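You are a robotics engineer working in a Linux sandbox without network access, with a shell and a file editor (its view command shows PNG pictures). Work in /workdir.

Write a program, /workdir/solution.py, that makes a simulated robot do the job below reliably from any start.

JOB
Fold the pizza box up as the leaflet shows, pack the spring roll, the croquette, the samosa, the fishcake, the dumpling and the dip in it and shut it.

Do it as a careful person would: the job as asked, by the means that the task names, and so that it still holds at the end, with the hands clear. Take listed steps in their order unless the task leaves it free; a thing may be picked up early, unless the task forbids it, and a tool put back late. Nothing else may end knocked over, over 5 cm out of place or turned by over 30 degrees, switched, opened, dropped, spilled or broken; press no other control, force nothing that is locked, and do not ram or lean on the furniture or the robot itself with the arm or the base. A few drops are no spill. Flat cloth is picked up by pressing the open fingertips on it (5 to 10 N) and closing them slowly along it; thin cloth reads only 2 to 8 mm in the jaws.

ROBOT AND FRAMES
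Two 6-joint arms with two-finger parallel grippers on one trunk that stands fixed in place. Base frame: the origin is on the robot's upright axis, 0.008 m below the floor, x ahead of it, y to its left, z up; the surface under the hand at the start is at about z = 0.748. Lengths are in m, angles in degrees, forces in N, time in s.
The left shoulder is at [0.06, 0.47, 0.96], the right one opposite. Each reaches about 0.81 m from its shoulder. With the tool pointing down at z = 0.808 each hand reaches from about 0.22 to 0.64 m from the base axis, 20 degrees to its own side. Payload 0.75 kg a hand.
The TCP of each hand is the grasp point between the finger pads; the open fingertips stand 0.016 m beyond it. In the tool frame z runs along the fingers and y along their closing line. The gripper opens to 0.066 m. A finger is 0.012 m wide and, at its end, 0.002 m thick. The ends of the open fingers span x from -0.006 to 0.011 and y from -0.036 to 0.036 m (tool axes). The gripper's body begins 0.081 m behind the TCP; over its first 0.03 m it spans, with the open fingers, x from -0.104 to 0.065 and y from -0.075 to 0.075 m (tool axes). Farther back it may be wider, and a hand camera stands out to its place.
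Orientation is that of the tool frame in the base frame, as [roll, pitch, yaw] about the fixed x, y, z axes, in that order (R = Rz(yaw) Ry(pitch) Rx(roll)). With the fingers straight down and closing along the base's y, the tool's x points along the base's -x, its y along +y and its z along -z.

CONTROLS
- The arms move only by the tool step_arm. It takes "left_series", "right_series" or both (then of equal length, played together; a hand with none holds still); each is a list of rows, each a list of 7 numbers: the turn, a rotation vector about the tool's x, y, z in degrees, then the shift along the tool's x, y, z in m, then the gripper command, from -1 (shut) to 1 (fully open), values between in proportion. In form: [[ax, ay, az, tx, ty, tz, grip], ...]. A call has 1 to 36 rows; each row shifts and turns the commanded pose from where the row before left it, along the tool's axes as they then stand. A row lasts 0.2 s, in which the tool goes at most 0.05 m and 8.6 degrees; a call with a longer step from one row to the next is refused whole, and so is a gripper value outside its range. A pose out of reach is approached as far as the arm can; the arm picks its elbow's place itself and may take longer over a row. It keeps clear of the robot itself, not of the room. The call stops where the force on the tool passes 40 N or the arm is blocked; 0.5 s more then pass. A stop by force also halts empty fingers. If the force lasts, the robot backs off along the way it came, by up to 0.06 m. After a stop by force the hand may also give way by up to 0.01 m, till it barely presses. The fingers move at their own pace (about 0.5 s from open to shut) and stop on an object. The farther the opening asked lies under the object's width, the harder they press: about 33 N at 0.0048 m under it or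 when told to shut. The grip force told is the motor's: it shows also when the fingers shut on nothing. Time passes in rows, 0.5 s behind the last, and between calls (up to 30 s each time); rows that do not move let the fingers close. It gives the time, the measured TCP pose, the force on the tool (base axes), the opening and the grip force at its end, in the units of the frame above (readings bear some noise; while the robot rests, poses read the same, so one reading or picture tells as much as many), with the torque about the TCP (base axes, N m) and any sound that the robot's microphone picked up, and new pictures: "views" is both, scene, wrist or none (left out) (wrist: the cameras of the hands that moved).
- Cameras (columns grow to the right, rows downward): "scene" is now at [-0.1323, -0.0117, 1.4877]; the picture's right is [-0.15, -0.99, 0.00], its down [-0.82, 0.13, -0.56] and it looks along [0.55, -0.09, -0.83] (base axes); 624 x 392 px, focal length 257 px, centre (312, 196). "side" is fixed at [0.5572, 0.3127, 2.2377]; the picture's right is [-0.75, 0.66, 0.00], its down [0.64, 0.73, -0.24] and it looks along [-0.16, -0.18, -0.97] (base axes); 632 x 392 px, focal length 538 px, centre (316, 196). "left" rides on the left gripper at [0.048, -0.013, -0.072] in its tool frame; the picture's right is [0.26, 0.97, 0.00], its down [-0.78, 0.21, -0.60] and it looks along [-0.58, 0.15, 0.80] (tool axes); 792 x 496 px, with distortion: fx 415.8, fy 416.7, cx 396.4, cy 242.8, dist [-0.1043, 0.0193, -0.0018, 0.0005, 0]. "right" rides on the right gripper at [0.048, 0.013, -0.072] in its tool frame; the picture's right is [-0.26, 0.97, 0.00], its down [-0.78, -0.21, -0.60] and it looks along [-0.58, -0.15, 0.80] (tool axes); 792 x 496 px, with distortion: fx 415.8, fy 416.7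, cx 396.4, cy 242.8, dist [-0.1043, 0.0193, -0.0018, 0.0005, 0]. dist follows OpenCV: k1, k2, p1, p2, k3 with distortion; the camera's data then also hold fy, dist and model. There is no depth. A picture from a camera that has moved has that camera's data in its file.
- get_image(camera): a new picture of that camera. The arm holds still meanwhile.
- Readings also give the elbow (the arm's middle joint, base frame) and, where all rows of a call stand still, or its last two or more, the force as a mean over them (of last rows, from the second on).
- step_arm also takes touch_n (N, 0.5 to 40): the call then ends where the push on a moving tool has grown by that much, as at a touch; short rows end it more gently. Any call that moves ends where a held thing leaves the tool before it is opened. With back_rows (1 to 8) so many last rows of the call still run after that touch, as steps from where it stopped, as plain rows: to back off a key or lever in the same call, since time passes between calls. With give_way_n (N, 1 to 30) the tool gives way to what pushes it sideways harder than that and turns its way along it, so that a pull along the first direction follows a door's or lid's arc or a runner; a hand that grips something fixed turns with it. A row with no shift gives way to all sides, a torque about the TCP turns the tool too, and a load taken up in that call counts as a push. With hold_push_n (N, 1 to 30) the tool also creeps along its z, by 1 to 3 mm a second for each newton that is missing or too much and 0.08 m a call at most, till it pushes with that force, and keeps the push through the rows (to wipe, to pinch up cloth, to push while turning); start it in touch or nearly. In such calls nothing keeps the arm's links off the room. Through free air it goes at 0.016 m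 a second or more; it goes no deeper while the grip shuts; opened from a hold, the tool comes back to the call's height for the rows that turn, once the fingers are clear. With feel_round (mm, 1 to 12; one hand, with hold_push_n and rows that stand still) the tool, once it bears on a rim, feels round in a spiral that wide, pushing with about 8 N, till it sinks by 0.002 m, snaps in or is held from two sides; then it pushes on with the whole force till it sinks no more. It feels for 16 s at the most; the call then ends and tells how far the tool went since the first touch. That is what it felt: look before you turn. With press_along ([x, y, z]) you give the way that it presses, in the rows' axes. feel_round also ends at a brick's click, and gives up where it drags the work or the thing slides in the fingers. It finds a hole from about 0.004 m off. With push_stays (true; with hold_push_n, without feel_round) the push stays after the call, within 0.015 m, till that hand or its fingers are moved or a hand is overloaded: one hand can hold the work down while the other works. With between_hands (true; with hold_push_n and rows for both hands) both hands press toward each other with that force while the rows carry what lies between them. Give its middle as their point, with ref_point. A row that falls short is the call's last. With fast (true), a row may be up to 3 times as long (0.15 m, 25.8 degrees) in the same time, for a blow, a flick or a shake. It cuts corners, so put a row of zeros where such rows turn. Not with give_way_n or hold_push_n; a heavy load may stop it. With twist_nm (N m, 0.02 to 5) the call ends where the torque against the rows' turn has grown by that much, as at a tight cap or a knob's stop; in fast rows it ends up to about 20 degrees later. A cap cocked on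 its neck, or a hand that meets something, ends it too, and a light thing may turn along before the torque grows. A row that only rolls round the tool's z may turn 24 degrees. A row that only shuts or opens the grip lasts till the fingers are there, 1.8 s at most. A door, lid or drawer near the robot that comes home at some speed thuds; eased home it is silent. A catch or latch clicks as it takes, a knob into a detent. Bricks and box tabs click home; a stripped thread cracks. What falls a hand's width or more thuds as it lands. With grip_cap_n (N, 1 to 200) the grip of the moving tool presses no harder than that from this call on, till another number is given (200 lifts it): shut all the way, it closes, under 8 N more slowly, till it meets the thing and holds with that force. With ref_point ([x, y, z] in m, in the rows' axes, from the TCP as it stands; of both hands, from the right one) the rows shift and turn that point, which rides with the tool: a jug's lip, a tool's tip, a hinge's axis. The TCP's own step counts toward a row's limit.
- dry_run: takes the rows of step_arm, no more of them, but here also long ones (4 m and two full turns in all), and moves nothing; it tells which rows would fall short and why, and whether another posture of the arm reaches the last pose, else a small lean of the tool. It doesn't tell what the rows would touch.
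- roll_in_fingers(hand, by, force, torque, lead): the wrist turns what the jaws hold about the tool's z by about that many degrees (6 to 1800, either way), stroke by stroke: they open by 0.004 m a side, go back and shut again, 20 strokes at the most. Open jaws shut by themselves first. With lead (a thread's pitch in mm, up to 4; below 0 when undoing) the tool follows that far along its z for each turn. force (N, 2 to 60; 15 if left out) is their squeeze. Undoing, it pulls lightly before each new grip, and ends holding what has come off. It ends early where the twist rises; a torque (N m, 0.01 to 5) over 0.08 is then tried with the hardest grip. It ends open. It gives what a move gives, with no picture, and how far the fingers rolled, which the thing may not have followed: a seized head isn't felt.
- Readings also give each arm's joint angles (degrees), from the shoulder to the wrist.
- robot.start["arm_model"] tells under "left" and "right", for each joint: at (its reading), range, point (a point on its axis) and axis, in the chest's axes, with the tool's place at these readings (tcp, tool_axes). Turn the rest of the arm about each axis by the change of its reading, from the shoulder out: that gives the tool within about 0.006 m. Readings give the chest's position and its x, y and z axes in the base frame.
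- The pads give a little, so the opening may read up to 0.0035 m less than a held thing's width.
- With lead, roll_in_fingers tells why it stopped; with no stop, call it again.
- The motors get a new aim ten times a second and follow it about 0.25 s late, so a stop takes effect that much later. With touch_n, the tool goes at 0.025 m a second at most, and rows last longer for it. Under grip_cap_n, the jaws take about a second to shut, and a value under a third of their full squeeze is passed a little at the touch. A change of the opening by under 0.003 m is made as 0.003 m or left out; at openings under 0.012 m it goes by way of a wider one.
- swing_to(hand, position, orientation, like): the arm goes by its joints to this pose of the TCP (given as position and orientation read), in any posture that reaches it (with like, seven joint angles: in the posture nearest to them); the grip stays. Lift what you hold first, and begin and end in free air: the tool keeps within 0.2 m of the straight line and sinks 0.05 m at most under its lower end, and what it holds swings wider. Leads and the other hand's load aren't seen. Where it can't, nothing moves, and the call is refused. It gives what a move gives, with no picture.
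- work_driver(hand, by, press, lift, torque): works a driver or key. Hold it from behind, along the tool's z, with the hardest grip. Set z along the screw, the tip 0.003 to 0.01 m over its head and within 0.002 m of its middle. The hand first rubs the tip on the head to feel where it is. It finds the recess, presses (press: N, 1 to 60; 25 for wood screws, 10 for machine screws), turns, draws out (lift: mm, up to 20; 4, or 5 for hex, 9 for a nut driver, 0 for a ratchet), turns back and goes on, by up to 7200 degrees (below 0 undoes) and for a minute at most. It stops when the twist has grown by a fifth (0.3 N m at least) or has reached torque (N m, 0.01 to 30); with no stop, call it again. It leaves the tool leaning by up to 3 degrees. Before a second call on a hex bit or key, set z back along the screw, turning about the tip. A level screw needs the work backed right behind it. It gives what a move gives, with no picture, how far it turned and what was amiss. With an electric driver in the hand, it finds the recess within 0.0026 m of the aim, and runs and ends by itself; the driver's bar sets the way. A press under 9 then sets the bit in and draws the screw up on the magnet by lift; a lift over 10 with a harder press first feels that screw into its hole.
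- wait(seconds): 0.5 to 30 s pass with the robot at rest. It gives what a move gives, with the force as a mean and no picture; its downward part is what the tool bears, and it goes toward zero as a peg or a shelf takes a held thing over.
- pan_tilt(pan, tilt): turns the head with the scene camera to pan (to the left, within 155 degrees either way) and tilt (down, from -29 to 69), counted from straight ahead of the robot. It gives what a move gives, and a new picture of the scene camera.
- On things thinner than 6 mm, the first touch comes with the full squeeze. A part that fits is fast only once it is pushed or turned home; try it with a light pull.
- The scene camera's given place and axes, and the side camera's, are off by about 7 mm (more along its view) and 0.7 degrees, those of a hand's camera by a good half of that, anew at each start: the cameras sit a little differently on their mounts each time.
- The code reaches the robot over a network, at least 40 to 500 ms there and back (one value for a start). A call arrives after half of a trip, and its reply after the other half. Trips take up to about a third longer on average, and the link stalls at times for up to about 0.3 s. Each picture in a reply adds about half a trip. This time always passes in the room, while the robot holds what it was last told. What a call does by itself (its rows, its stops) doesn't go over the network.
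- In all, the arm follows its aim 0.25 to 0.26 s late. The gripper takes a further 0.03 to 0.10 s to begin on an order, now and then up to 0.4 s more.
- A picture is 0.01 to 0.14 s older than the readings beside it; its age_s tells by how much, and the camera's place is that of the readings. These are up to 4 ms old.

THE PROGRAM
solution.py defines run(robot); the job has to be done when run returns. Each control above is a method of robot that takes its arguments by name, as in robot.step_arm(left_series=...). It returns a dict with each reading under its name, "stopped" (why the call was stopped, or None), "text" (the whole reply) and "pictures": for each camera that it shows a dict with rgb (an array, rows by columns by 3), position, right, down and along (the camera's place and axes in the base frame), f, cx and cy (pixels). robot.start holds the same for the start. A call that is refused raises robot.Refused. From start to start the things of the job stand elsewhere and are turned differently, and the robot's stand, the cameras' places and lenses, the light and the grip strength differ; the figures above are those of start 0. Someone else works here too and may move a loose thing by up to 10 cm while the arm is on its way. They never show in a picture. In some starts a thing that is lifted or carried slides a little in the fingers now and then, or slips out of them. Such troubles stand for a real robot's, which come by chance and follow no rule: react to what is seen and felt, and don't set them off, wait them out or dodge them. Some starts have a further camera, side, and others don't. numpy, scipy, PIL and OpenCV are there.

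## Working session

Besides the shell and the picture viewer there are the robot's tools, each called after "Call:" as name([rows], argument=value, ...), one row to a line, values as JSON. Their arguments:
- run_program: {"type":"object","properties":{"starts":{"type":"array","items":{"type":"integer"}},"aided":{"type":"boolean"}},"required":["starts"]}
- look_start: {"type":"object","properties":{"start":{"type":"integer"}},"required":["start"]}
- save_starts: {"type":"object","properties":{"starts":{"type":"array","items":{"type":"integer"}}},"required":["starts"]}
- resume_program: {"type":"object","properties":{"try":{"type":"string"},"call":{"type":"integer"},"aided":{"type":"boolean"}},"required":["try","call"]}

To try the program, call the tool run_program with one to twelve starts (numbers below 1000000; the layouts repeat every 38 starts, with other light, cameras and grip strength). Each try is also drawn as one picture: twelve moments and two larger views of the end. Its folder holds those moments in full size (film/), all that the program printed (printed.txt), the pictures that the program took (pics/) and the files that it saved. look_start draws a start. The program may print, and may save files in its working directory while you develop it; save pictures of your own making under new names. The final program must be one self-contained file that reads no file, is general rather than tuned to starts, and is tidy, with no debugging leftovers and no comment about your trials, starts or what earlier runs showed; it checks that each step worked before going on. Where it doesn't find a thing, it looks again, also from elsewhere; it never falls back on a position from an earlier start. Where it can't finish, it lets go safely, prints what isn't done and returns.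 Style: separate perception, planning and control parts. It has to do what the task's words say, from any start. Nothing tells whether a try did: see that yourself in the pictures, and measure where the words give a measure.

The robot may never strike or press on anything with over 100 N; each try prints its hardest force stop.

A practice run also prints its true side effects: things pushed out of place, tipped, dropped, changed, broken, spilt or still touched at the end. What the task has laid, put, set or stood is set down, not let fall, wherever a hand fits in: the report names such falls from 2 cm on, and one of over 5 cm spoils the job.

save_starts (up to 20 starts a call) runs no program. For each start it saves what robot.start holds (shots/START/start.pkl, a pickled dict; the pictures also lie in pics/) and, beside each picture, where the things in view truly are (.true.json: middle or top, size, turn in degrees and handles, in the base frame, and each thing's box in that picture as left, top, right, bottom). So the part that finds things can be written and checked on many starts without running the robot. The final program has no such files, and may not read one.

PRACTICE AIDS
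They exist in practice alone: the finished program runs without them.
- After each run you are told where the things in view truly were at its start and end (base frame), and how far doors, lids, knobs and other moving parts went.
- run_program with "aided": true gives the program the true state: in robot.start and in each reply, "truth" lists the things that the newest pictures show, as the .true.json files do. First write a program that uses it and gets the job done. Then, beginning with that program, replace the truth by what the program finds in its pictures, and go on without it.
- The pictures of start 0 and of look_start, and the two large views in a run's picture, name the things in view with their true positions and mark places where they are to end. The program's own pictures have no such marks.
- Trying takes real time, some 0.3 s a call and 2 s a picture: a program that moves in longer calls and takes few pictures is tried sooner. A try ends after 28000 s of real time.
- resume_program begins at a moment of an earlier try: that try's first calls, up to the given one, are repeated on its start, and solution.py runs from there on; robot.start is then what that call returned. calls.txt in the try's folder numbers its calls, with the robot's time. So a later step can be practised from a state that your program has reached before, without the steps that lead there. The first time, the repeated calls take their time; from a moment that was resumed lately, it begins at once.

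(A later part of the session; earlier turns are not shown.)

```bash
cd /workdir; cat src/c_see.py
```

```text
# ===========================================================================
# Perception: pictures
# ===========================================================================

CAMERAS = (*HANDS, "scene")
CARD_WARMTH = 0.31  # logarithm of the card's red over blue, against the table's
NOT_CARD = np.array([-2.75, 0, 3.75])  # colour weights that give 0 on card, however lit, and 1 on the table
BRIGHT = np.full(3, 2 / 3)
FIELD = at_height(list(product(np.arange(-1.3, 1.3, 0.016), np.arange(-0.85, 0.85, 0.016))), 1)  # rays through a picture
Edges = namedtuple("Edges", "parts points pixels normals weights")


class Calibration:
    """What has been learnt about the arms and the cameras."""

    def __init__(self):
        self.offsets = {side: np.zeros(6) for side in HANDS}  # true joint angles less the read ones
        self.mounts = {camera: np.zeros(6) for camera in CAMERAS}  # steps from the nominal camera poses
        self.gains = {camera: np.ones(3) for camera in CAMERAS}  # colour gains that make the table grey


class View:
    """A picture with the stance that the robot had for it."""

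    def __init__(self, reply, camera, calibration):
        self.camera, self.calibration, self.picture = camera, calibration, reply["pictures"][camera]
        self.joints = {side: read_joints(reply, side) for side in HANDS}
        self.gaps = {side: reply[f"{side}_finger_gap"] for side in HANDS}
        self.hidden = self.robot_mask()
        colour = cv2.GaussianBlur(self.picture["rgb"].astype(np.float32), (0, 0), 1.0) + 3
        self.colour = colour / np.percentile(colour[..., 0][~self.hidden], 80)

    @property
    def eye(self):
        """The camera's pose by the present calibration."""
        if self.camera in HANDS:
            side = self.camera
            nominal = forward(side, self.joints[side] + self.calibration.offsets[side]) @ CAMERA_MOUNT[side]
        else:
            nominal = shift(*self.picture["position"]) @ axes(self.picture["along"], np.array(self.picture["right"]))
        return nominal @ step_pose(self.calibration.mounts[self.camera])

    def project(self, points, eye):
        lens = self.picture
        x, y, z = np.moveaxis((points - place(eye)) @ eye[:3, :3], -1, 0)
        x, y = x / np.maximum(z, 0.002), y / np.maximum(z, 0.002)
        if lens.get("dist") is not None:
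            k1, k2, p1, p2, k3 = lens["dist"]
            r2 = np.minimum(x * x + y * y, 4)
            gain = 1 + r2 * (k1 + r2 * (k2 + r2 * k3)) + 2 * np.clip(p1 * y + p2 * x, -0.1, 0.1)
            x, y = x * gain + p2 * r2, y * gain + p1 * r2
        return np.stack([lens["f"] * x + lens["cx"], lens.get("fy", lens["f"]) * y + lens["cy"]], -1)

    def pixels_a_metre(self, points, eye):
        return self.picture["f"] / np.maximum((points - place(eye)) @ eye[:3, 2], 0.04)

    def robot_mask(self):
        mask, eye = np.zeros(self.picture["rgb"].shape[:2], np.uint8), self.eye
        far = apply(eye, 2 * FIELD)
        for pixel in self.project(far[depth_behind(ROBOT_BODY, place(eye), far) < 0], eye).astype(int).tolist():
            cv2.circle(mask, pixel, 6, 1, -1)
        for side in HANDS:
            if side == self.camera:
                sections = ((0.002, 0.006, 0.004), (-0.03, 0.016, 0.012), (-0.045, 0.023, 0.021), (-0.062, 0.031, 0.03))
                finger = np.array([(x, self.gaps[side] / 2 + y, z) for z, half, thick in sections
                                   for x in (-half, half) for y in (-0.002, thick)])
                mount = CAMERA_MOUNT[side] @ step_pose(self.calibration.mounts[side])
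                for s in 1, -1:
                    cv2.fillConvexPoly(mask, cv2.convexHull(np.int32(self.project(finger * (1, s, 1), mount))), 1)
            else:
                balls = arm_balls(side, self.joints[side] + self.calibration.offsets[side], self.gaps[side])
                radii = (BALL_RADII + 0.006) * self.pixels_a_metre(balls, eye)
                ahead = (balls - place(eye)) @ eye[:3, 2] > 0.03
                for middle, radius in zip(self.project(balls, eye)[ahead], radii[ahead]):
                    cv2.circle(mask, middle.astype(int).tolist(), int(radius), 1, -1)
        return mask > 0

    @cached_property
    def open_colour(self):
        return np.where(self.hidden[..., None], np.nan, self.colour).astype(np.float32)

    def colours(self, pixels):
        """Colours at pixels, the lit table being about (1, 1, 1); NaN on the robot and outside the picture."""
        grid = np.float32(np.clip(pixels, -9, 9999)).reshape(-1, pixels.shape[-2], 2)
        found = cv2.remap(self.open_colour, grid, None, cv2.INTER_LINEAR, borderValue=(np.nan,) * 3)
        return found.reshape(*pixels.shape[:-1], 3) * self.calibration.gains[self.camera]

    def across(self, points, along, outward, eye):
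        """Pixels of points on an edge, and the picture's direction straight out across the edge."""
        pixels = self.project(points, eye)
        normals = unit((self.project(points + 1e-4 * along, eye) - pixels)[..., ::-1] * (1, -1))
        out = np.sum(normals * (self.project(points + 1e-4 * outward, eye) - pixels), -1, keepdims=True)
        return pixels, np.where(out < 0, -normals, normals)


def warmth(colours):
    return np.log(colours[..., 0] / colours[..., 2])


def strongest_rise(profiles, steps, reach, either_way=False):
    """Where along each profile (sampled at the steps, in pixels) it rises most within reach, and by how much."""
    rise, steps = profiles[:, 8:] - profiles[:, :-8], steps[4:-4]
    rise = np.nan_to_num(np.where(either_way, abs(rise), rise))
    best = (rise * np.maximum(1 - (steps / (reach + 2)) ** 4, 0)).argmax(1)
    strength = rise[np.arange(len(rise)), best]
    share = np.maximum(rise - 0.7 * strength[:, None], 0) * (abs(steps - steps[best, None]) < 3.5)
    return share @ steps / (share.sum(1) + 1e-9), strength


# ===========================================================================
# Perception: finding things in views from above
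# ===========================================================================

class Grid:
    """Level cells over a part of the table."""

    def __init__(self, low, high, cell):
        self.low, self.cell = np.asarray(low, float), cell
        self.xy = np.stack(np.meshgrid(*[np.arange(a, b, cell) for a, b in zip(low, high)], indexing="ij"), -1)

    def cells(self, points):
        return (points[..., :2] - self.low) / self.cell

    def covered(self, frame, outlines):
        return filled([self.cells(apply(frame, at_height(outline, 0))) for outline in outlines], self.xy.shape[:2])

    def colours(self, views, z, solids=()):
        """The median of what the views show at the height z; NaN where none shows it."""
        points = at_height(self.xy.reshape(-1, 2), z)
        layers = []
        for view in views:
            pixels = view.project(points, view.eye)
            pixels[depth_behind([*ROBOT_BODY, *solids], place(view.eye), points) < 0] = -9
            layers.append(view.colours(pixels.reshape(self.xy.shape)))
        layers = np.array(layers)
        order = np.argsort(layers.sum(-1, keepdims=True), 0)
        middle = np.take_along_axis(order, np.isfinite(layers[..., :1]).sum(0, keepdims=True) // 2, 0)
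        return np.take_along_axis(layers, middle, 0)[0]

    def search(self, layers, band, yaws, spread=(0, 0), bonus=0):
        """Where a pattern fits best: score, x, y and yaw.

        Each layer gives outlines, a map of what belongs inside them and one of what belongs in a band round them.
        Seen aslant, the top and the foot of a rounded thing stand off its outline by the spread.
        """
        size = max(np.linalg.norm(outline, axis=1).max() for outlines, _, _ in layers for outline in outlines)
        half = int((size + band + np.linalg.norm(spread)) / self.cell) + 1
        found = []
        for yaw in yaws:
            score = np.zeros(self.xy.shape[:2]) + bonus
            for outlines, inside, outside in layers:
                turned = [outline @ turn(Z, -yaw)[:2, :2] for outline in outlines]
                shape = filled([np.vstack([rim, 0.7 * rim + spread, 0.7 * rim - spread]) / self.cell + half for rim in turned],
                               (2 * half + 1,) * 2)
                ring = (distance_transform_edt(~shape) * self.cell < band) & ~shape
                for values, mask in (inside, shape), (outside, ring):
                    score += cv2.filter2D(np.float32(np.nan_to_num(values)), -1, np.float32(mask / mask.sum()),
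                                          borderType=cv2.BORDER_CONSTANT) / (2 * len(layers))
            best = cv2.GaussianBlur(score, (0, 0), 0.002 / self.cell).argmax()
            found.append((score.flat[best], *self.xy.reshape(-1, 2)[best], yaw))
        return max(found)


def filled(polygons, shape):
    mask = np.zeros(shape, np.uint8)
    for polygon in polygons:
        cv2.fillConvexPoly(mask, cv2.convexHull(np.int32(np.round(polygon[:, ::-1] * 16))), 1, shift=4)
    return mask > 0


def likeness(value, wanted, within):
    """1 near the wanted value, 0 at the given distance from it, -1 far off."""
    return np.clip(2.5 * (1 - abs(value - wanted) / within), -1, 1)


TABLE_GRID = Grid((0.0, -0.7), (1.0, 0.95), 0.004)
TABLE_GUESS = 0.742


def learn_table_colour(views, world=None):
    """Sets each camera's gains by the table round the blank or, before that is found, by the brightest ground."""
    if world is None:
        points = at_height(Grid((0.25, -0.3), (0.55, 0.6), 0.01).xy.reshape(-1, 2), TABLE_GUESS)
    else:
        away = distance_transform_edt(~TABLE_GRID.covered(world.box.frame, BLANK_OUTLINES)) * TABLE_GRID.cell
        points = at_height(TABLE_GRID.xy[(away > 0.012) & (away < 0.04)], world.table_height)
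    for camera in CAMERAS:
        colours = np.vstack([view.colours(view.project(points, view.eye)) for view in views if view.camera == camera])
        colours = colours[np.isfinite(colours[:, 0])]
        if len(colours) > 50:
            colours = colours[colours[:, 2] >= np.percentile(colours[:, 2], 85 if world is None else 40)]
            views[0].calibration.gains[camera] *= np.median(colours[:, :1] / colours, axis=0)


def find_things(views, table_height):
    """Finds the flat blank, the board and the leaflet."""
    def found(name, layers, yaws, taken=False):
        score, x, y, yaw = TABLE_GRID.search(layers, 0.028, yaws, bonus=-1.0 * taken)
        SCORES[name]=score #DBG
        if score < 0.33:
            raise Setback(f"the {name} was not found")
        return flat_pose(x, y, table_height, yaw)

    colours = TABLE_GRID.colours(views, table_height + 0.005)
    card = likeness(warmth(colours), CARD_WARMTH + 0.06, 0.22)
    box = found("blank", [(BLANK_OUTLINES, card, -card)], range(-90, 91, 2))
    slate = np.minimum(likeness(warmth(colours), -0.4, 0.22), likeness(colours[..., 2], 0.55, 0.35))
    board = found("board", [([BOARD_OUTLINE], slate, likeness(warmth(colours), 0.1, 0.25))], range(0, 180, 3))
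    layers = []
    for outline in LEAFLET_PICTURES:
        middle = apply(LEAFLET_FACE, at_height(outline, 0)).mean(0)
        warm = warmth(TABLE_GRID.colours(views, table_height + middle[2]))
        layers.append(([circle(0.03) + middle[:2]], likeness(warm, 0.5, 0.35), likeness(warm, -0.1, 0.22)))
    leaflet = found("leaflet", layers, range(-60, 61, 2), TABLE_GRID.covered(box, [np.vstack(BLANK_OUTLINES)]))
    return World(Box(box @ shift(z=CARD / 2)), board, leaflet)


def map_table(views, world):
    """For each cell, how far it lies within the table, and how far from the other things that lie there."""
    def depth_within(mask):
        return (distance_transform_edt(mask) - distance_transform_edt(~mask)) * TABLE_GRID.cell

    def smoothed(mask):
        return cv2.medianBlur(np.uint8(mask), 7) > 0

    colours = TABLE_GRID.colours(views, world.table_height, [LEAFLET.at(world.leaflet)])
    known = (TABLE_GRID.covered(world.box.frame, BLANK_OUTLINES) | TABLE_GRID.covered(world.board, [BOARD_OUTLINE])
             | TABLE_GRID.covered(world.leaflet, [rectangle(0.12, 0.23) + (0.1, 0)]))
    gaudy = smoothed((warmth(colours) > 0.6) | (colours[..., 0] > 1.3 * colours[..., 1])) & (depth_within(known) < -0.03)
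    pieces, _ = label(smoothed(known | ((warmth(colours) > -0.09) & (colours[..., 0] > 0.45))) & ~gaudy)
    ground = pieces == pieces[tuple(TABLE_GRID.cells(place(world.box.frame)).astype(int))]
    before_edge = (np.cumsum(ground, 0) == 0) & ground.any(0)
    return np.array([depth_within(ground), depth_within((ground | before_edge) & ~gaudy)])


def roundness(colours, radius):
    """How well the edges at the radius (in cells) round each cell follow a circle, from -1 to 1."""
    def twice_turned(vectors, faint):
        return vectors ** 2 / (abs(vectors) ** 2 + faint ** 2)

    down, across = np.gradient(cv2.GaussianBlur(np.log(colours[..., 1]), (0, 0), 0.8))
    edges = twice_turned(np.nan_to_num(down + 1j * across), 0.012)
    steps = np.arange(-int(radius) - 2, int(radius) + 3)
    spokes = steps[:, None] + 1j * steps
    ring = np.maximum(2 - abs(abs(spokes) - radius), 0)
    return fftconvolve(edges, twice_turned(spokes.conj(), 0.1) * ring / ring.sum(), "same").real


def food_cues(colours, food, cell):
    """Maps of what speaks for the food's inside, for its surroundings and, as white hardly stands out, for its rim."""
    warm, red = warmth(colours), np.log(colours[..., 0] / colours[..., 1])
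    if food.tint[0] > CARD_WARMTH:
        kind = np.minimum(likeness(warm, 1.2, 0.62), likeness(red / np.maximum(warm, 0.1), 0.37, 0.2))
        hue = likeness(red / np.maximum(warm, 0.1), food.tint[1] / food.tint[0], 0.08)
        return np.minimum(kind, 0.75 + 0.25 * hue), -kind, np.zeros(kind.shape)
    kind = np.minimum(likeness(warm, 0, 0.28), likeness(colours[..., 0], 1.4, 0.9))
    hue = likeness(2 * red - warm, 2 * food.tint[1] - food.tint[0], 0.1)
    return np.minimum(kind, 0.75 + 0.25 * hue), 0.3 * (kind < 0), roundness(colours, food.outline.max() / cell) - 0.6


def find_foods(views, names, middle, reach, height, solids=()):
    """Finds those of the foods that stand at the given height within reach of a place; their frames by name."""
    grid = Grid(middle[:2] - reach - 0.05, middle[:2] + reach + 0.05, 0.0015)
    taken, found = np.zeros(grid.xy.shape[:2], bool), {}
    eyes = np.array([place(view.eye) - height * Z for view in views])
    steepness = (1 + (cdist(eyes[:, :2], grid.xy.reshape(-1, 2)) / eyes[:, 2:]) ** 2).reshape(-1, 1, *taken.shape) ** -4

    @cache
    def cues(name):
        food = FOODS[name]
        maps = np.array([food_cues(grid.colours([view], height + food.height * food.widest, solids), food, grid.cell)
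                         for view in views])
        weights = steepness * np.isfinite(maps[:, :1])
        return *np.nansum(weights * maps[:, :2], 0) / (weights.sum(0) + 1e-6), maps[:, 2].max(0)

    def search(name):
        food, (inside, outside, rim) = FOODS[name], cues(name)
        spread = 0.85 * food.height * (1 - food.widest) * np.mean((middle - eyes)[:, :2] / eyes[:, 2:], 0)
        layer = [food.outline], np.where(taken, -1, inside), np.where(taken, 0.3, outside)
        return grid.search([layer], 0.007, range(0, food.period, 12 if reach else 3), spread, rim), name

    while len(found) < len(names):
        (score, x, y, yaw), name = max(search(name) for name in names if name not in found)
        SCORES[name]=score #DBG
        if score < 0.45:
            break
        found[name] = flat_pose(x, y, height, yaw)
        taken |= grid.covered(found[name], [1.1 * FOODS[name].outline])
    return found


SCORES={} #DBG
# ===========================================================================
# Perception: fitting the models to the edges in the pictures
# ===========================================================================

PARTS = [*PANELS, "board", "leaflet"]


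def part_rims():
    """Points round all flat parts: their part, place, outward direction and half thickness."""
    shapes = [(name, panel.outline, 0.006, CARD / 2) for name, panel in PANELS.items()]
    shapes += [("board", BOARD_OUTLINE, 0.012, BOARD_HEIGHT / 2)]
    shapes += [("leaflet", outline, 0.012, 0.0) for outline in LEAFLET_PICTURES]
    rows = [(PARTS.index(name), point, outward, half)
            for name, outline, spacing, half in shapes for point, outward in zip(*rim_of(outline, spacing))]
    return [np.array(column) for column in zip(*rows)]


RIM_PARTS, RIM_POINTS, RIM_OUTWARD, RIM_HALF = part_rims()


def part_frames(world):
    return np.concatenate([world.box.frames, [world.board @ shift(z=BOARD_HEIGHT / 2), world.leaflet @ LEAFLET_FACE]])


def moved(frames, points, share=1):
    """Takes each point by its own frame to the base frame; with a share of 0, each direction."""
    return np.einsum("...ij,...j->...i", frames[..., :3, :3], points) + share * place(frames)


def match_edges(view, eye, world, names, metres, pixels):
    """Finds the outlines of the named parts in a view, within the given metres plus pixels of where they are expected.

    All points of the outline that should show are returned; those that were not found have no weight.
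    """
    chosen = np.isin(RIM_PARTS, [PARTS.index(name) for name in names])
    parts, points, outward = RIM_PARTS[chosen], RIM_POINTS[chosen], RIM_OUTWARD[chosen]
    frames, origin = part_frames(world)[parts], place(eye)
    sight = moved(inverse(frames), origin) - points
    points = points - np.sign(sight[:, 2:] * np.sum(sight * outward, 1, keepdims=True)) * RIM_HALF[chosen, None] * Z
    along, spots = moved(frames, np.cross(Z, outward), 0), moved(frames, points)
    beside = unit(np.cross(along, spots - origin))
    beside *= np.sign(np.sum(beside * moved(frames, outward + np.sign(points * Z), 0), 1, keepdims=True))
    behind = depth_behind(world.box.solids, origin, spots + 0.003 * beside)
    on_card = np.isfinite(np.minimum(behind, depth_behind(world.box.solids, origin, spots + 0.008 * beside)))
    middles, normals = view.across(spots, along, beside, eye)
    shown = depth_behind([*world.box.solids, *ROBOT_BODY, LEAFLET.at(world.leaflet)], origin, spots) > -0.003
    shown &= np.isfinite(view.colours(middles[:, None] + normals[:, None] * [[-3], [3]])).all((1, 2))
    shown &= ~on_card | (np.isfinite(behind) & (behind > 0.015))
    if not shown.any():
        return Edges(parts[:0], points[:0], middles[:0], normals[:0], np.zeros(0))
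    parts, points, middles, normals, on_card = parts[shown], points[shown], middles[shown], normals[shown], on_card[shown]
    reach = pixels + metres * view.pixels_a_metre(spots[shown], eye)[:, None]
    steps = np.arange(-int(reach.max()) - 5, int(reach.max()) + 5.1, 0.5)
    colours = view.colours(middles[:, None] + normals[:, None] * steps[:, None])
    mix = np.where((on_card | (parts == PARTS.index("board")))[:, None], BRIGHT, NOT_CARD)
    offsets, strength = strongest_rise(np.einsum("nsc,nc->ns", colours, mix), steps, reach, on_card[:, None])
    return Edges(parts, points, middles + normals * offsets[:, None], normals,
                 (strength > 0.22) * np.where(on_card, 0.5, 1.0))


def outline_share(views, world, name):
    """How much of a thing's outline the views bear out."""
    weights = np.concatenate([match_edges(view, view.eye, world, [name], 0, 5).weights for view in views])
    return weights.sum() / (len(weights) + 15)


def misfit(view, eye, frames, edges):
    """Pixels by which each edge point is off."""
    return np.sum((view.project(moved(frames[edges.parts], edges.points), eye) - edges.pixels) * edges.normals, 1)


def softened(errors, scale):
    """Lets errors beyond the scale count for ever less."""
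    return np.sign(errors) * np.sqrt(np.log1p((errors / scale) ** 2))


MOUNT_SPREAD = np.array([0.3, 0.3, 0.3, 0.004, 0.004, 0.004])
OFFSET_SPREAD = np.array([0.8, 0.6, 0.8, 2.5, 2.5, 2.5])


def match_fingers(views):
    """Finds the open fingers' edges in the views of one hand, and by them how its camera sits."""
    view, rows = views[0], []
    for s in 1, -1:
        for start, end, count in (((-0.0039, 0, 0), (0.0038, 0, 0), 6),
                                  ((-0.00545, 0.0001, -0.002), (-0.01315, 0.0018, -0.03), 8),
                                  ((0.0054, 0.0027, -0.002), (0.01215, 0.00655, -0.025), 8)):
            line = np.linspace(start, end, count)
            rows += [np.multiply((p + Y * FULL_GAP / 2, unit(line[-1] - line[0]), p - (0, 0.002, -0.015)), (1, s, 1))
                     for p in line]
    points, along, outward = np.moveaxis(rows, 1, 0)
    light = np.sqrt(np.mean([other.colour.mean(2) for other in views], axis=0))
    mount = np.zeros(6)

    def eye(step):
        return CAMERA_MOUNT[view.camera] @ step_pose(step)

    for reach in 35, 20, 8, 4, 3:
        middles, normals = view.across(points, along, outward, eye(mount))
        steps = np.arange(-reach - 5, reach + 5.1, 0.5)
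        lines = middles[:, None] + normals[:, None] * steps[:, None]
        offsets, _ = strongest_rise(map_coordinates(light, [lines[..., 1], lines[..., 0]], order=1), steps, reach)
        edges = Edges(np.zeros(len(points), int), points, middles + normals * offsets[:, None], normals, 1)
        mount = least_squares(lambda step: np.r_[softened(misfit(view, eye(step), SAME[None], edges), reach / 3),
                                                 step / MOUNT_SPREAD], mount, x_scale=MOUNT_SPREAD).x
    view.calibration.mounts[view.camera] = mount
    return edges


def calibrate(views, fingers, world, reaches):
    """Fits the joints' offsets, the cameras' mounts and the things' places to all views together."""
    calibration = views[0].calibration
    spread = np.r_[np.tile(OFFSET_SPREAD, 2), np.tile(MOUNT_SPREAD, 2), 2 * MOUNT_SPREAD,
                   np.tile([0.05, 0.05, 10], 3), 0.02]

    def adopt(x):
        calibration.offsets = dict(zip(HANDS, x[:12].reshape(2, 6)))
        calibration.mounts = dict(zip(CAMERAS, x[12:30].reshape(3, 6)))
        box, board, leaflet = [frame @ flat_pose(dx, dy, x[39], yaw) for frame, (dx, dy, yaw)
                               in zip((world.box.frame, world.board, world.leaflet), x[30:39].reshape(3, 3))]
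        return World(Box(box), board, leaflet)

    def errors(x):
        frames, parts = part_frames(adopt(x)), [x / spread]
        for view, edges in zip(views, matches):
            off = softened(misfit(view, view.eye, frames, edges), reach / 3) * reach / 3
            parts.append(off * edges.weights * (4 if view.camera == "scene" else 2) / np.sqrt(len(off) + 20))
        for side in HANDS:
            view = next(view for view in views if view.camera == side)
            eye = CAMERA_MOUNT[side] @ step_pose(calibration.mounts[side])
            parts.append(softened(misfit(view, eye, SAME[None], fingers[side]), 2))
        return np.concatenate(parts)

    for reach in reaches:
        matches = [match_edges(view, view.eye, world, PARTS, 0, reach / (3 if view.camera == "scene" else 1))
                   for view in views]
        start = np.concatenate([*calibration.offsets.values(), *calibration.mounts.values(), np.zeros(10)])
        world = adopt(least_squares(errors, start, x_scale=spread, max_nfev=8, method="lm").x)
    return world


# ===========================================================================
# Perception: following the box as it is folded and moved
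# ===========================================================================

def contrast(views, guesses, names, every):
    """For a stack of guessed boxes, how plainly the views show edges round the named panels."""
    chosen = np.flatnonzero(np.isin(RIM_PARTS, [PARTS.index(name) for name in names]))[::every]
    frames = guesses.frames[:, RIM_PARTS[chosen]]
    spots = moved(frames, RIM_POINTS[chosen])
    along, outward = [moved(frames, way, 0) for way in (np.cross(Z, RIM_OUTWARD[chosen]), RIM_OUTWARD[chosen])]
    total = 0
    for view in views:
        pixels, normals = view.across(spots, along, outward, view.eye)
        step = normals * (1 + 0.005 * view.pixels_a_metre(spots, view.eye))[..., None]
        inner, outer = view.colours(pixels - step), view.colours(pixels + step)
        edge = np.clip(np.maximum((outer - inner) @ NOT_CARD, abs((outer - inner) @ BRIGHT)), 0, 0.5)
        total += np.nansum(edge - np.clip(inner @ NOT_CARD - 0.4, 0, 0.5), -1)
    return total


def search_place(views, box, names, metres, degrees):
    offsets = np.arange(-metres, metres + 0.001, 0.006)
    x, y = np.reshape(np.meshgrid(offsets, offsets), (2, -1))
    found = []
    for yaw in range(-degrees, degrees + 1, max(degrees // 25, 2)):
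        frames = box.frame @ flat_pose(x, y, 0, yaw)
        scores = contrast(views, box.placed(frames), names, 4)
        found.append((scores.max(), frames[scores.argmax()]))
    return box.placed(max(found, key=lambda pair: pair[0])[1])


def search_angles(views, box, ranges):
    """Tries the angles in the ranges, crease by crease; creases that lie close one after another are tried together."""
    chains = [chain for chain in (FRONT, BACK) if set(chain) <= set(ranges)]
    for group in chains + [[name] for name in PANELS if name in ranges and name not in sum(chains, ())]:
        angles = np.array(list(product(*[np.arange(ranges[name][0], ranges[name][1] + 1, max(2.0, 4 * len(group) - 6))
                                         for name in group])))
        scores = contrast(views, box.folded(dict(zip(group, angles.T))), carried_by(group), len(group))
        box = box.folded(dict(zip(group, angles[scores.argmax()])))
    return box


def fit_box(views, world, box, names):
    """Fits the box's place and the named creases to the edges in the views, as the first view's hand has it.

    Gives the box, the share of its outline that was found, and for each crease the length of edge that bears it out.
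    """
    play = np.array([0.25, 0.25, 0.25, 0.002, 0.002, 0.002])
    spread = np.r_[0.01, 0.01, 3, [8] * len(names), play * (1, 1, 1, 0.25, 0.25, 0.25), np.tile(play, len(views) - 1)]
    eyes = [view.eye for view in views]

    def unpack(x):
        angles = {name: box.angles[name] + change for name, change in zip(names, x[3:])}
        guess = box.placed(box.frame @ flat_pose(x[0], x[1], 0, x[2])).folded(angles)
        steps = x[3 + len(names):].reshape(-1, 6)
        return World(guess, world.board, world.leaflet), [eye @ step_pose(step) for eye, step in zip(eyes, steps)]

    def match(x, metres):
        guess, looks = unpack(x)
        matches = [match_edges(view, eye, guess, PANELS, metres, 2) for view, eye in zip(views, looks)]
        scales = [0.7 + metres / 4 * view.pixels_a_metre(moved(guess.box.frames[edges.parts], edges.points), eye)
                  for view, eye, edges in zip(views, looks, matches)]
        return matches, np.concatenate(scales), np.concatenate([edges.weights for edges in matches])

    def offsets(x):
        guess, looks = unpack(x)
        return np.concatenate([misfit(view, eye, guess.box.frames, edges) for view, eye, edges in zip(views, looks, matches)])

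    x = np.zeros(len(spread))
    for metres in 0.008, 0.005, 0.003:
        matches, scales, weights = match(x, metres)
        x = least_squares(lambda x: np.r_[softened(offsets(x), scales) * weights * 0.7, x / spread], x,
                          x_scale=spread, max_nfev=6).x
    parts = np.concatenate([edges.parts for edges in matches])
    votes = np.where((weights > 0) & (abs(offsets(x)) < 2.2 * scales), 1, -1)
    support = {name: 0.006 * votes[np.isin(parts, [PARTS.index(part) for part in carried_by([name])])].sum() for name in names}
    return unpack(x)[0].box, (votes > 0).sum() / (len(votes) + 15), support


def track_box(views, world, ranges):
    """The box as the views show it, the creases named in ranges being sought anew; raises if they leave it in doubt."""
    def fit(metres, degrees):
        guess = search_place(views, world.box, set(PANELS) - carried_by(ranges), metres, degrees)
        return fit_box(views, world, search_angles(views, guess, ranges), loose)

    lid_is_up = sum(world.box.angles[name] for name in BACK) > 10
    loose = [name for name in PANELS if name in ranges or lid_is_up and name in BACK]
    fits = [fit(0, 0), fit(0.018, 6)]
    for enough, degrees in (0.7, 40), (0.6, 100):
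        if max(share for _, share, _ in fits) < enough:
            fits.append(fit(0.132, degrees))
    box, share, support = max(fits, key=lambda found: found[1])
    if share < 0.6:
        raise Setback("the box was not seen clearly")
    for name in set(ranges) - set(FRONT[1:]):
        if support[name] < 0.04:
            raise Setback(f"the {name} was not seen clearly")
    return box
```

```bash
cd /workdir; cat src/f_bench.py src/g_fold.py
```

```text
# ===========================================================================
# Control: looking, travelling, holding and moving the box
# ===========================================================================

class Bench:
    """The robot at the table, with what it knows of the things there."""

    def __init__(self, robot):
        self.rig = Rig(robot)
        self.arms = self.rig.arms
        self.world = self.planner = None
        self.held = None  # the way in which a hand now holds the box still
        self.seen_at = None  # the readings at the last look
        self.doubt = {}  # for the creases that were worked since that look, the ranges in which their angles lie
        self.surveys = 0

    @property
    def box(self):
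        return self.world.box

    def expect(self, angles):
        self.world.box = self.box.folded(angles)

    def survey(self):
        """Finds the things from high up, then calibrates arms and cameras on close views of them."""
        views = self.high_views()
        fingers = {side: match_fingers([view for view in views if view.camera == side]) for side in HANDS}
        for view in views:
            view.hidden = view.robot_mask()
        learn_table_colour(views)
        world = find_things(views, TABLE_GUESS)
        learn_table_colour(views, world)
        world = calibrate(views, fingers, world, (40, 30, 20, 10))
        world = calibrate(views, fingers, find_things(views, world.table_height), (15, 10, 6))
        for name in "board", "leaflet":
            dbg('share',name,'%.2f'%outline_share(views, world, name),'%.2f'%SCORES[name]) #DBG
            if outline_share(views, world, name) < 0.45:
                raise Setback(f"the {name} was not seen clearly")
        self.adopt(world)
        self.adopt(calibrate(views + self.close_views(), fingers, self.world, (30, 15, 8, 5)))
        learn_table_colour(views, self.world)
        self.world.table_map = map_table(views, self.world)
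        self.world.foods = find_foods([view for view in views if view.camera != "left"], FOODS, place(self.world.board),
                                      0.16, self.world.table_height + BOARD_HEIGHT)
        surveyed = self.box.frame
        self.look(self.arms["left"])
        if not is_near(surveyed, self.box.frame, 0.012, 4):
            raise Setback("the blank does not lie where it was first seen")

    def high_views(self):
        """Views over the whole table, each time from somewhat other places."""
        views = []
        for side in reversed(HANDS):
            arm = self.arms[side]
            self.rig.calibration.offsets[side] = np.zeros(6)
            for q in joints_for(side, survey_poses(side, self.surveys)):
                arm.follow(joint_line(arm.joints, q), gap=FULL_GAP)
                views += self.rig.views([side])
        self.surveys += 1
        return views + self.rig.views(["scene"])

    def close_views(self):
        views = []
        targets = [place(self.world.board), *apply(self.box.frame, [(x, y, 0) for x in (-0.07, 0.07) for y in (-0.13, 0.15)])]
        for side, arm in self.arms.items():
            stances = self.planner.viewpoints(side, targets[side == "left":], 0.22)
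            for q in sorted(most_varied(stances, [arm.joints], 5), key=lambda q: -q[5] * SIGN[side]):
                self.travel(arm, forward(side, q))
                views += self.rig.views([side])
            self.rest(arm)
        return views

    def adopt(self, world):
        self.world, self.planner = world, Planner(world, self.rig.calibration)

    def travel(self, arm, pose, gap=None):
        route = self.planner.route(arm.side, arm.joints, joints_for(arm.side, pose), max(arm.gap, gap or 0),
                                   self.arms[OTHER[arm.side]].balls)
        arm.follow(route, gap=gap)
        arm.take_bearings()

    def rest(self, arm):
        pose = self.planner.rest_pose(arm.side)
        if np.linalg.norm(place(pose) - place(arm.aim)) > 0.005:
            self.travel(arm, pose, FULL_GAP)

    def rest_arms(self):
        for arm in self.arms.values() if self.world else ():
            self.rest(arm)

    def look(self, arm, roam=True):
        """Finds the box anew, and the angles of the creases in doubt; if need be, the arm looks from elsewhere."""
        views, stances = self.rig.views([arm.side, OTHER[arm.side], "scene"]), [arm.joints]
        while True:
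            try:
                self.world.update_box(track_box(views, self.world, self.doubt))
                self.seen_at, self.doubt = self.rig.reply, {}
                return
            except Setback:
                targets = [place(self.box.crease(name, 0)) for name in self.doubt] or [place(self.box.frame)]
                fresh = most_varied(self.planner.viewpoints(arm.side, targets, 0.28), stances, 1)
                if not roam or not fresh or len(stances) > 3:
                    raise
            stances += fresh
            self.travel(arm, forward(arm.side, stances[-1]), FULL_GAP)
            views = self.rig.views([arm.side, "scene"]) + [view for view in views if view.camera in HANDS]

    def glance(self, arm):
        """Finds the box's place anew, if that can be done from where the hands are."""
        with suppress(Setback):
            self.world.update_box(track_box(self.rig.views([arm.side, "scene"]), self.world, {}))

    def stand_back(self, arm):
        """Rests the arms and looks. Rough angles from the head camera first let them find their way round the box."""
        self.world.box = search_angles(self.rig.views(["scene"]), self.box, self.doubt)
        self.rest(arm)
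        if self.held is None:
            self.rest_arms()
        self.look(arm)

    def let_go(self):
        """Both hands stop pushing, open a little and draw back from whatever they touch; the one that holds goes last."""
        for arm in sorted(self.arms.values(), key=lambda arm: arm.force.any()):
            with suppress(Setback):
                arm.let_go(arm.gap + 0.02 * (arm.gap > EMPTY_GAP))
                if self.world and place(arm.aim)[2] < self.world.table_height + 0.27:
                    arm.back_off(0.03)
                    arm.back_off(0.04)
        self.held = None

    def hover(self, way):
        """Brings a hand to the start of a way and looks from there; tells whether the box was where it was expected."""
        arm, expected = self.arms[way.side], self.box.frame @ way.keys[0]
        if self.seen_at is not self.rig.reply or not is_near(arm.aim, expected):
            self.travel(arm, expected, way.gap)
            self.look(arm)
            if not is_near(self.box.frame @ way.keys[0], expected):
                return False
            if not is_near(arm.aim, expected):
                self.travel(arm, expected, way.gap)
        return True

    def get_ready(self, task):
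        """Brings the box to where the task can be done and the hands to their starts; gives the option chosen."""
        least = EASILY
        for _ in range(6):
            option = self.planner.choose(task, self.held, least)
            if option is None:
                self.move_box([task, *folds_left(self.box)])
                least = BARELY
                continue
            work, hold = option[0], next((way for way in option if way.press), None)
            if hold is not self.held:
                self.release_hold()
            if hold is None:
                self.rest(self.arms[OTHER[work.side]])
            if (hold is self.held or self.take_hold(hold)) and self.hover(work):
                return option
        raise Setback("the box did not stay where it was needed")

    def take_hold(self, way):
        arm = self.arms[way.side]
        self.rest(self.arms[OTHER[way.side]])
        if not self.hover(way):
            return False
        start, pose = self.box.frame @ way.keys[:2]
        arm.move(start, pose @ shift(z=-0.008), gap=way.gap)
        arm.settle(0.002)
        arm.move(pose, metres=0.004)
        if way.gap < FULL_GAP:
            arm.shut(FULL_SQUEEZE)
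        arm.press(-way.press * Z)
        self.held = way
        return True

    def release_hold(self):
        if self.held:
            way, self.held = self.held, None
            arm = self.arms[way.side]
            arm.let_go(way.gap)
            arm.move(arm.aim @ inverse(way.keys[1]) @ way.keys[0])

    def slip_under(self, arm, path, hinge, degrees):
        """The holding hand tips the box about a line across it, so that the other one gets under an edge that lay flat."""
        holder, axis = self.arms[self.held.side], self.box.frame @ shift(y=hinge)
        level = holder.aim
        arm.move(shift(z=0.008) @ path[0], gap=0, squeeze=10)
        arm.settle()
        holder.stay(2, push=0)
        holder.move(*[axis @ turn(X, degrees) @ inverse(axis) @ level] * 3, metres=0.005, degrees=1.5)
        snap(holder.side,'scene') #DBG
        arm.move(*path, metres=0.005)
        snap(arm.side,'scene') #DBG
        holder.move(level, metres=0.005, degrees=1.5)
        holder.press(-self.held.press * Z)

    def grip_side(self, way, radius):
        """Grips a side from above; where it leans out, the closing jaws stand it up."""
        arm, name = self.arms[way.side], way.pose.args[0]
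        outward = self.box.crease(name, self.box.angles[name])[:3, 0] * (1, 1, 0) * (WALL_HEIGHT + radius) / 2
        above, astride = shift(*outward) @ way.pose(self.box, 90, radius, [0.075 - radius, 0])
        arm.move(above, above, gap=0.04 + np.linalg.norm(outward))
        arm.move(astride)
        arm.settle(0.002)
        arm.move(way.pose(self.box, 90, radius), metres=0.005, gap=0, squeeze=15)
        arm.grip_card()

    def move_box(self, tasks):
        """Slides the box to a place that suits the tasks: by a side if one stands, else by pressing on the blank."""
        self.release_hold()
        sides = standing_sides(self.box)
        way, path = self.planner.find_move(tasks)
        if is_near(path[0], path[-1], 0.006, 2):
            return
        arm = self.arms[way.side]
        self.rest(self.arms[OTHER[way.side]])
        if not self.hover(way):
            return
        self.doubt = {name: (20, 100) for name in sides if self.box.angles["front wall"] < 70}
        if sides:
            self.grip_side(way, 0.025)
        else:
            arm.move(way.pose(self.box, 0.07, 0.012, 0), gap=way.gap)
            arm.move(way.pose(self.box, 0.07, CARD / 2, 0), metres=0.004)
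            arm.press(-6 * Z)
        grip = inverse(self.box.frame) @ arm.aim
        arm.move(*path[1:] @ grip, metres=0.01, degrees=2.5)
        self.world.update_box(self.box.placed(path[-1]))
        if sides:
            arm.settle(0.002)
        arm.let_go(max(arm.gap, 0.03))
        arm.move(path[-1] @ way.keys[0])
        self.look(arm)


# ===========================================================================
# Control: folding the tray
# ===========================================================================

def attempts(is_done, complaint, count=3):
    """Counts off attempts till the work is done."""
    for attempt in range(count):
        if is_done():
            return
        yield attempt
    if not is_done():
        raise Setback(complaint)


def bends(bench, name, wanted):
    """Counts off attempts till a crease keeps the wanted angle; after repeated ones a little less will do."""
    for allowance in 0, 0, 3:
        if bench.box.angles[name] > wanted - allowance:
            return
        yield allowance
    if bench.box.angles[name] < wanted - 10:
        raise Setback(f"the {name} does not stay folded")


def pry_once(bench, way):
    """One fingertip pins the card by the crease; the other presses on the panel's edge and lifts it as the hand leans."""
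    arm, name = bench.arms[way.side], way.pose.args[0]
    angle, crease = bench.box.angles[name], Box(bench.box.frame).crease(name, 0)
    span = PANELS[name].width * np.cos(np.radians(angle)) + CARD / 2 * np.sin(np.radians(angle))
    inside = min(0.062 - span, 0.015 if angle < 20 else FULL_GAP)
    pose, pin = partial(way.pose, bench.box), arm.finger_toward(-crease[:3, 0])
    leans = np.arange(24, 40, 2)
    ease = bench.planner.ease(way.side, pose(inside, -PRESS_DEPTH, leans, 0.056), FULL_GAP, bench.planner.things())
    squeeze, push = (7, -12 * Z) if name in EARS else (14, -17 * Z - 3 * crease[:3, 0])
    push *= max(0.85 ** arm.stops, 0.6)  # an arm that has run into its force limit presses less

    def lean_to(lean, width, **options):
        """As the panel rises the card slips under the pin, so the hand goes out to meet the crease."""
        slip = np.interp(lean, (12, 32), (0, 0.012 * (name in SIDES)))
        arm.move(*[pose(inside - slip, arm.fingertip(pin)[2] - crease[2, 3], lean, width)] * 3, degrees=2.5, finger=pin, **options)

    bench.doubt = {name: (max(angle - 15, 0), angle + 50)}
    lean = -5.5 if angle < 12 else -1
    arm.move(pose(inside, 0.05, lean, FULL_GAP), pose(inside, 0.0135, lean, FULL_GAP), gap=FULL_GAP)
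    arm.settle()
    if angle < 12:  # the outer fingertip has to lie as low as it can, so it feels for the table first
        arm.move(pose(inside, 0.005, lean, FULL_GAP), metres=0.005)
        arm.stay(push=-6 * Z, finger=-pin)
        table, lean = arm.fingertip(-pin)[2], 0
        arm.move(*[pose(inside, table + CARD - crease[2, 3], lean, FULL_GAP)] * 3, degrees=3, push=push, finger=pin)
        for wanted in 0.0012, -0.0003:
            lean -= np.degrees((arm.fingertip(-pin)[2] - table - wanted) / FULL_GAP)
            lean_to(lean, FULL_GAP)
    else:
        arm.move(pose(inside, CARD / 2, lean, FULL_GAP), metres=0.005)
        arm.press(push, pin)
    lean_to(lean, FULL_GAP - 0.005, gap=FULL_GAP - 0.016, squeeze=squeeze)
    st=lambda:'[%d g%.1f f%.0f F%d]'%(lean,arm.gap*1e3,bench.rig.reply[arm.side+'_finger_force'],bench.rig.reply[arm.side+'_wrist_force'][2]) #DBG
    s=st() #DBG
    for lean in np.linspace(lean, max(leans[ease > 0], default=22), 6)[1:]:
        lean_to(lean, arm.gap - 0.001, gap=max(arm.gap - 0.01, inside + 0.014), squeeze=squeeze,
                push=push * np.interp(lean, (13, 30), (1, 0.65)))
        s+=st() #DBG
    bench.rig.wait(10)
    dbg(s); snap(arm.side) #DBG
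    lean_to(lean, arm.gap, push=-5 * Z)
    lean_to(lean, FULL_GAP, gap=FULL_GAP)
    arm.move(*[shift(z=0.004) @ arm.aim] * 2, push=0)
    arm.move(pose(inside, 0.06, 0, FULL_GAP), bench.box.frame @ way.keys[0])
    bench.look(arm)


def pry_up(bench, side):
    """Lifts a side off the table; each time its crease keeps a little more of the bend."""
    for _ in attempts(lambda: side in standing_sides(bench.box), f"the {side} would not come up", 10):
        ear = max(carried_by([side]) - {side}, key=bench.box.angles.get)
        if bench.box.angles[side] > 7:
            task = pry_task(side)
        else:
            task = ear_root_task(ear) if bench.box.angles[ear] > 12 else ear_lift_task(side)
        pry_once(bench, bench.get_ready(task)[0])


def overfold(arm, pose, start, top, seconds):
    """Card springs back, so a crease is held well beyond square for a while."""
    arm.move(*pose(np.linspace(start, top, int((top - start) / 6) + 2)), degrees=8)
    if arm.gap < EMPTY_GAP:
        raise Setback("the card slipped out of the jaws")
    arm.rig.wait(seconds)
    snap(arm.side,'scene',OTHER[arm.side]) #DBG
    arm.move(*pose(np.linspace(top, 93, 10)), degrees=8)
    arm.let_go(0.03)
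    arm.back_off(0.045)


def fold_sides(bench):
    for name in bench.planner.sides_in_order():
        for _ in bends(bench, name, 72):
            pry_up(bench, name)
            way, = bench.get_ready(side_fold_task(name))
            arm = bench.arms[way.side]
            bench.doubt = {name: (20, 110)}
            bench.grip_side(way, SIDE_GRIP)
            overfold(arm, partial(way.pose, bench.box, radius=SIDE_GRIP), 90, OVERFOLD[name], 20)
            bench.expect(dict.fromkeys(carried_by([name]), 0) | {name: 85})
            bench.look(arm)


def twist(bench, way, name, box, seconds):
    """Grips an upright panel from above and turns it about its crease, which then lies as in the given box."""
    arm, angle = bench.arms[way.side], bench.box.angles[name]
    aside = shift(*place(way.pose(bench.box, angle)) - place(way.pose(box, angle)))
    arm.move(*aside @ way.pose(box, angle, back=[0.04, 0]), gap=way.gap)
    arm.settle()
    arm.grip_card()
    overfold(arm, partial(way.pose, box), angle, OVERFOLD[name], seconds)
    bench.expect({name: 90})
    bench.look(arm)


def fold_ears(bench):
    for name in EARS:
        side = PANELS[name].parent
        for _ in bends(bench, name, 84 if "back" in name else 75):
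            way, _ = bench.get_ready(ear_task(name, *rounded_angles(bench.box, [name])))
            bench.doubt = {side: (74, 96), name: (0, 130)}
            twist(bench, way, name, bench.box.folded({side: 90}), 20)


def roll_front_over(bench, wedge):
    """Shut fingers lift the front; opened, one curls it over the ears while the other stands the wall up."""
    arm, pose = bench.arms[wedge.side], partial(wedge.pose, bench.box)
    bench.slip_under(arm, pose([-0.222, -0.207], 0.005, [32, 38]), 0.4, -3.2)
    snap('right') #DBG
    arm.move(*pose([-0.192, -0.175, -0.15], [0.022, 0.043, 0.063], 40), metres=0.008)
    snap('right') #DBG
    arm.move(pose(-0.15, 0.063, 43, -0.026), gap=0.052, metres=0.012)
    arm.move(*pose([-0.119, -0.092, -0.071, -0.069], [0.075, 0.076, 0.069, 0.049], 43, -0.026), metres=0.006)
    snap('right') #DBG
    curl = inverse(bench.box.frame) @ arm.aim
    bench.expect({"front wall": 90, "wall top": 68, "inner wall": 12})
    bench.release_hold()
    bench.glance(bench.arms[OTHER[wedge.side]])
    if not is_near(bench.box.frame @ curl, arm.aim, 0.008):
        arm.move(bench.box.frame @ curl, metres=0.004)
        bench.glance(bench.arms[OTHER[wedge.side]])


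def pinch_front(bench, pinch):
    """The hand pinches the inner wall ever lower against the front wall, and so also feels where that stands."""
    arm, helper, box = bench.arms[pinch.side], bench.arms[OTHER[pinch.side]], bench.box

    def astride(gap, z, lean=0):
        return pinch.pose(box, -HALF_LENGTH - 0.002, z, lean, gap / 2)

    def sink_to(pose, **options):
        arm.move(*[pose] * 3, metres=0.008, finger=0, **options)
        snap('left') #DBG
        if arm.is_held_up(0.009):
            raise Setback("the fingers do not get down beside the front wall")

    bench.travel(arm, box.frame @ pinch.keys[0], pinch.gap)
    arm.settle()
    arm.move(pinch.pose(box, WALL_TOP_EDGE, 0.052, 0), metres=0.008)
    sink_to(pinch.pose(box, WALL_TOP_EDGE, 0.036, 0), push=-6 * Z)
    for gap, z in (0.04, 0.034), (0.035, 0.025), (0.031, 0.014), (0.029, 0.007), (0.022, 0.007):
        sink_to(astride(gap, z), gap=gap, squeeze=FULL_SQUEEZE if z < 0.01 else 15, push=-5 * Z * (z > 0.02))
    helper.back_off(0.09)
    for _ in attempts(lambda: arm.gap < 0.0093, "the inner wall does not come up to the front wall", 6):
        # Rocking lets the inner wall rise as its tabs scrape over the floor.
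        arm.move(astride(0.016, 0.009, 6), *[astride(0.011, 0.009)] * 4, degrees=1.5, gap=0)
        snap('left') #DBG
    thickness = arm.gap
    if thickness < 2 * CARD:
        raise Setback("the inner wall slipped out of the jaws")
    # In a light pinch the fingers drag the inner wall down, so that the tabs sink into their slots.
    for bite in 0.0007, 0.0003, 0.0012:
        if not bench.rig.clicks:
            arm.stay(gap=thickness + 0.003, push=0)
            arm.move(*[astride(0.011, 0.01)] * 2)
            snap('left') #DBG
            arm.stay(5, gap=thickness - bite)
            snap('left'); dbg('f',bench.rig.reply['left_finger_force']) #DBG
            arm.stay(8, push=-12 * Z)
            arm.stay()
            snap('left') #DBG
    bench.expect(dict.fromkeys(FRONT, 90))
    bench.rest(helper)
    _, face, _ = apply(inverse(box.frame), arm.fingertip(arm.finger_toward(-box.frame[:3, 1])))[0]
    bench.world.update_box(bench.box.placed(box.frame @ shift(y=face + HALF_LENGTH + 0.001)))
    arm.let_go(FULL_GAP)
    arm.move(pinch.pose(bench.box, -0.085, 0.1, 0), metres=0.012)
    snap('left') #DBG


def press_tabs_in(bench, way):
    arm, pose = bench.arms[way.side], partial(way.pose, bench.box, lean=0)
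    bench.travel(arm, bench.box.frame @ way.keys[0], 0)
    for aside, newtons in (0, 20), (0.003, 24), (-0.003, 24):
        arm.move(pose(WALL_TOP_EDGE + aside, 0.061))
        arm.settle()
        arm.move(pose(WALL_TOP_EDGE + aside, 0.054), metres=0.004)
        arm.press(-12 * Z)
        arm.stay(5, push=-newtons * Z)
        snap('left') #DBG
        arm.stay(4, push=0)
        arm.move(pose(WALL_TOP_EDGE + aside, 0.085))
        if bench.rig.clicks:
            return


def fold_front(bench):
    """The front is locked once its tabs have been heard to click."""
    for _ in attempts(lambda: bench.rig.clicks, "the tabs of the front wall do not click in"):
        wedge, _, pinch, press = bench.get_ready(front_task())
        bench.doubt = dict.fromkeys(FRONT, (0, 90))
        roll_front_over(bench, wedge)
        pinch_front(bench, pinch)
        if not bench.rig.clicks:
            bench.look(bench.arms[pinch.side])
        if bench.box.angles["front wall"] > 75:
            bench.doubt = dict.fromkeys(FRONT, (0, 90))
            press_tabs_in(bench, press)
        if not bench.rig.clicks:
            bench.stand_back(bench.arms[pinch.side])
    bench.expect(dict.fromkeys(SIDES + EARS[:2] + FRONT, 90))
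    bench.doubt = {}
```

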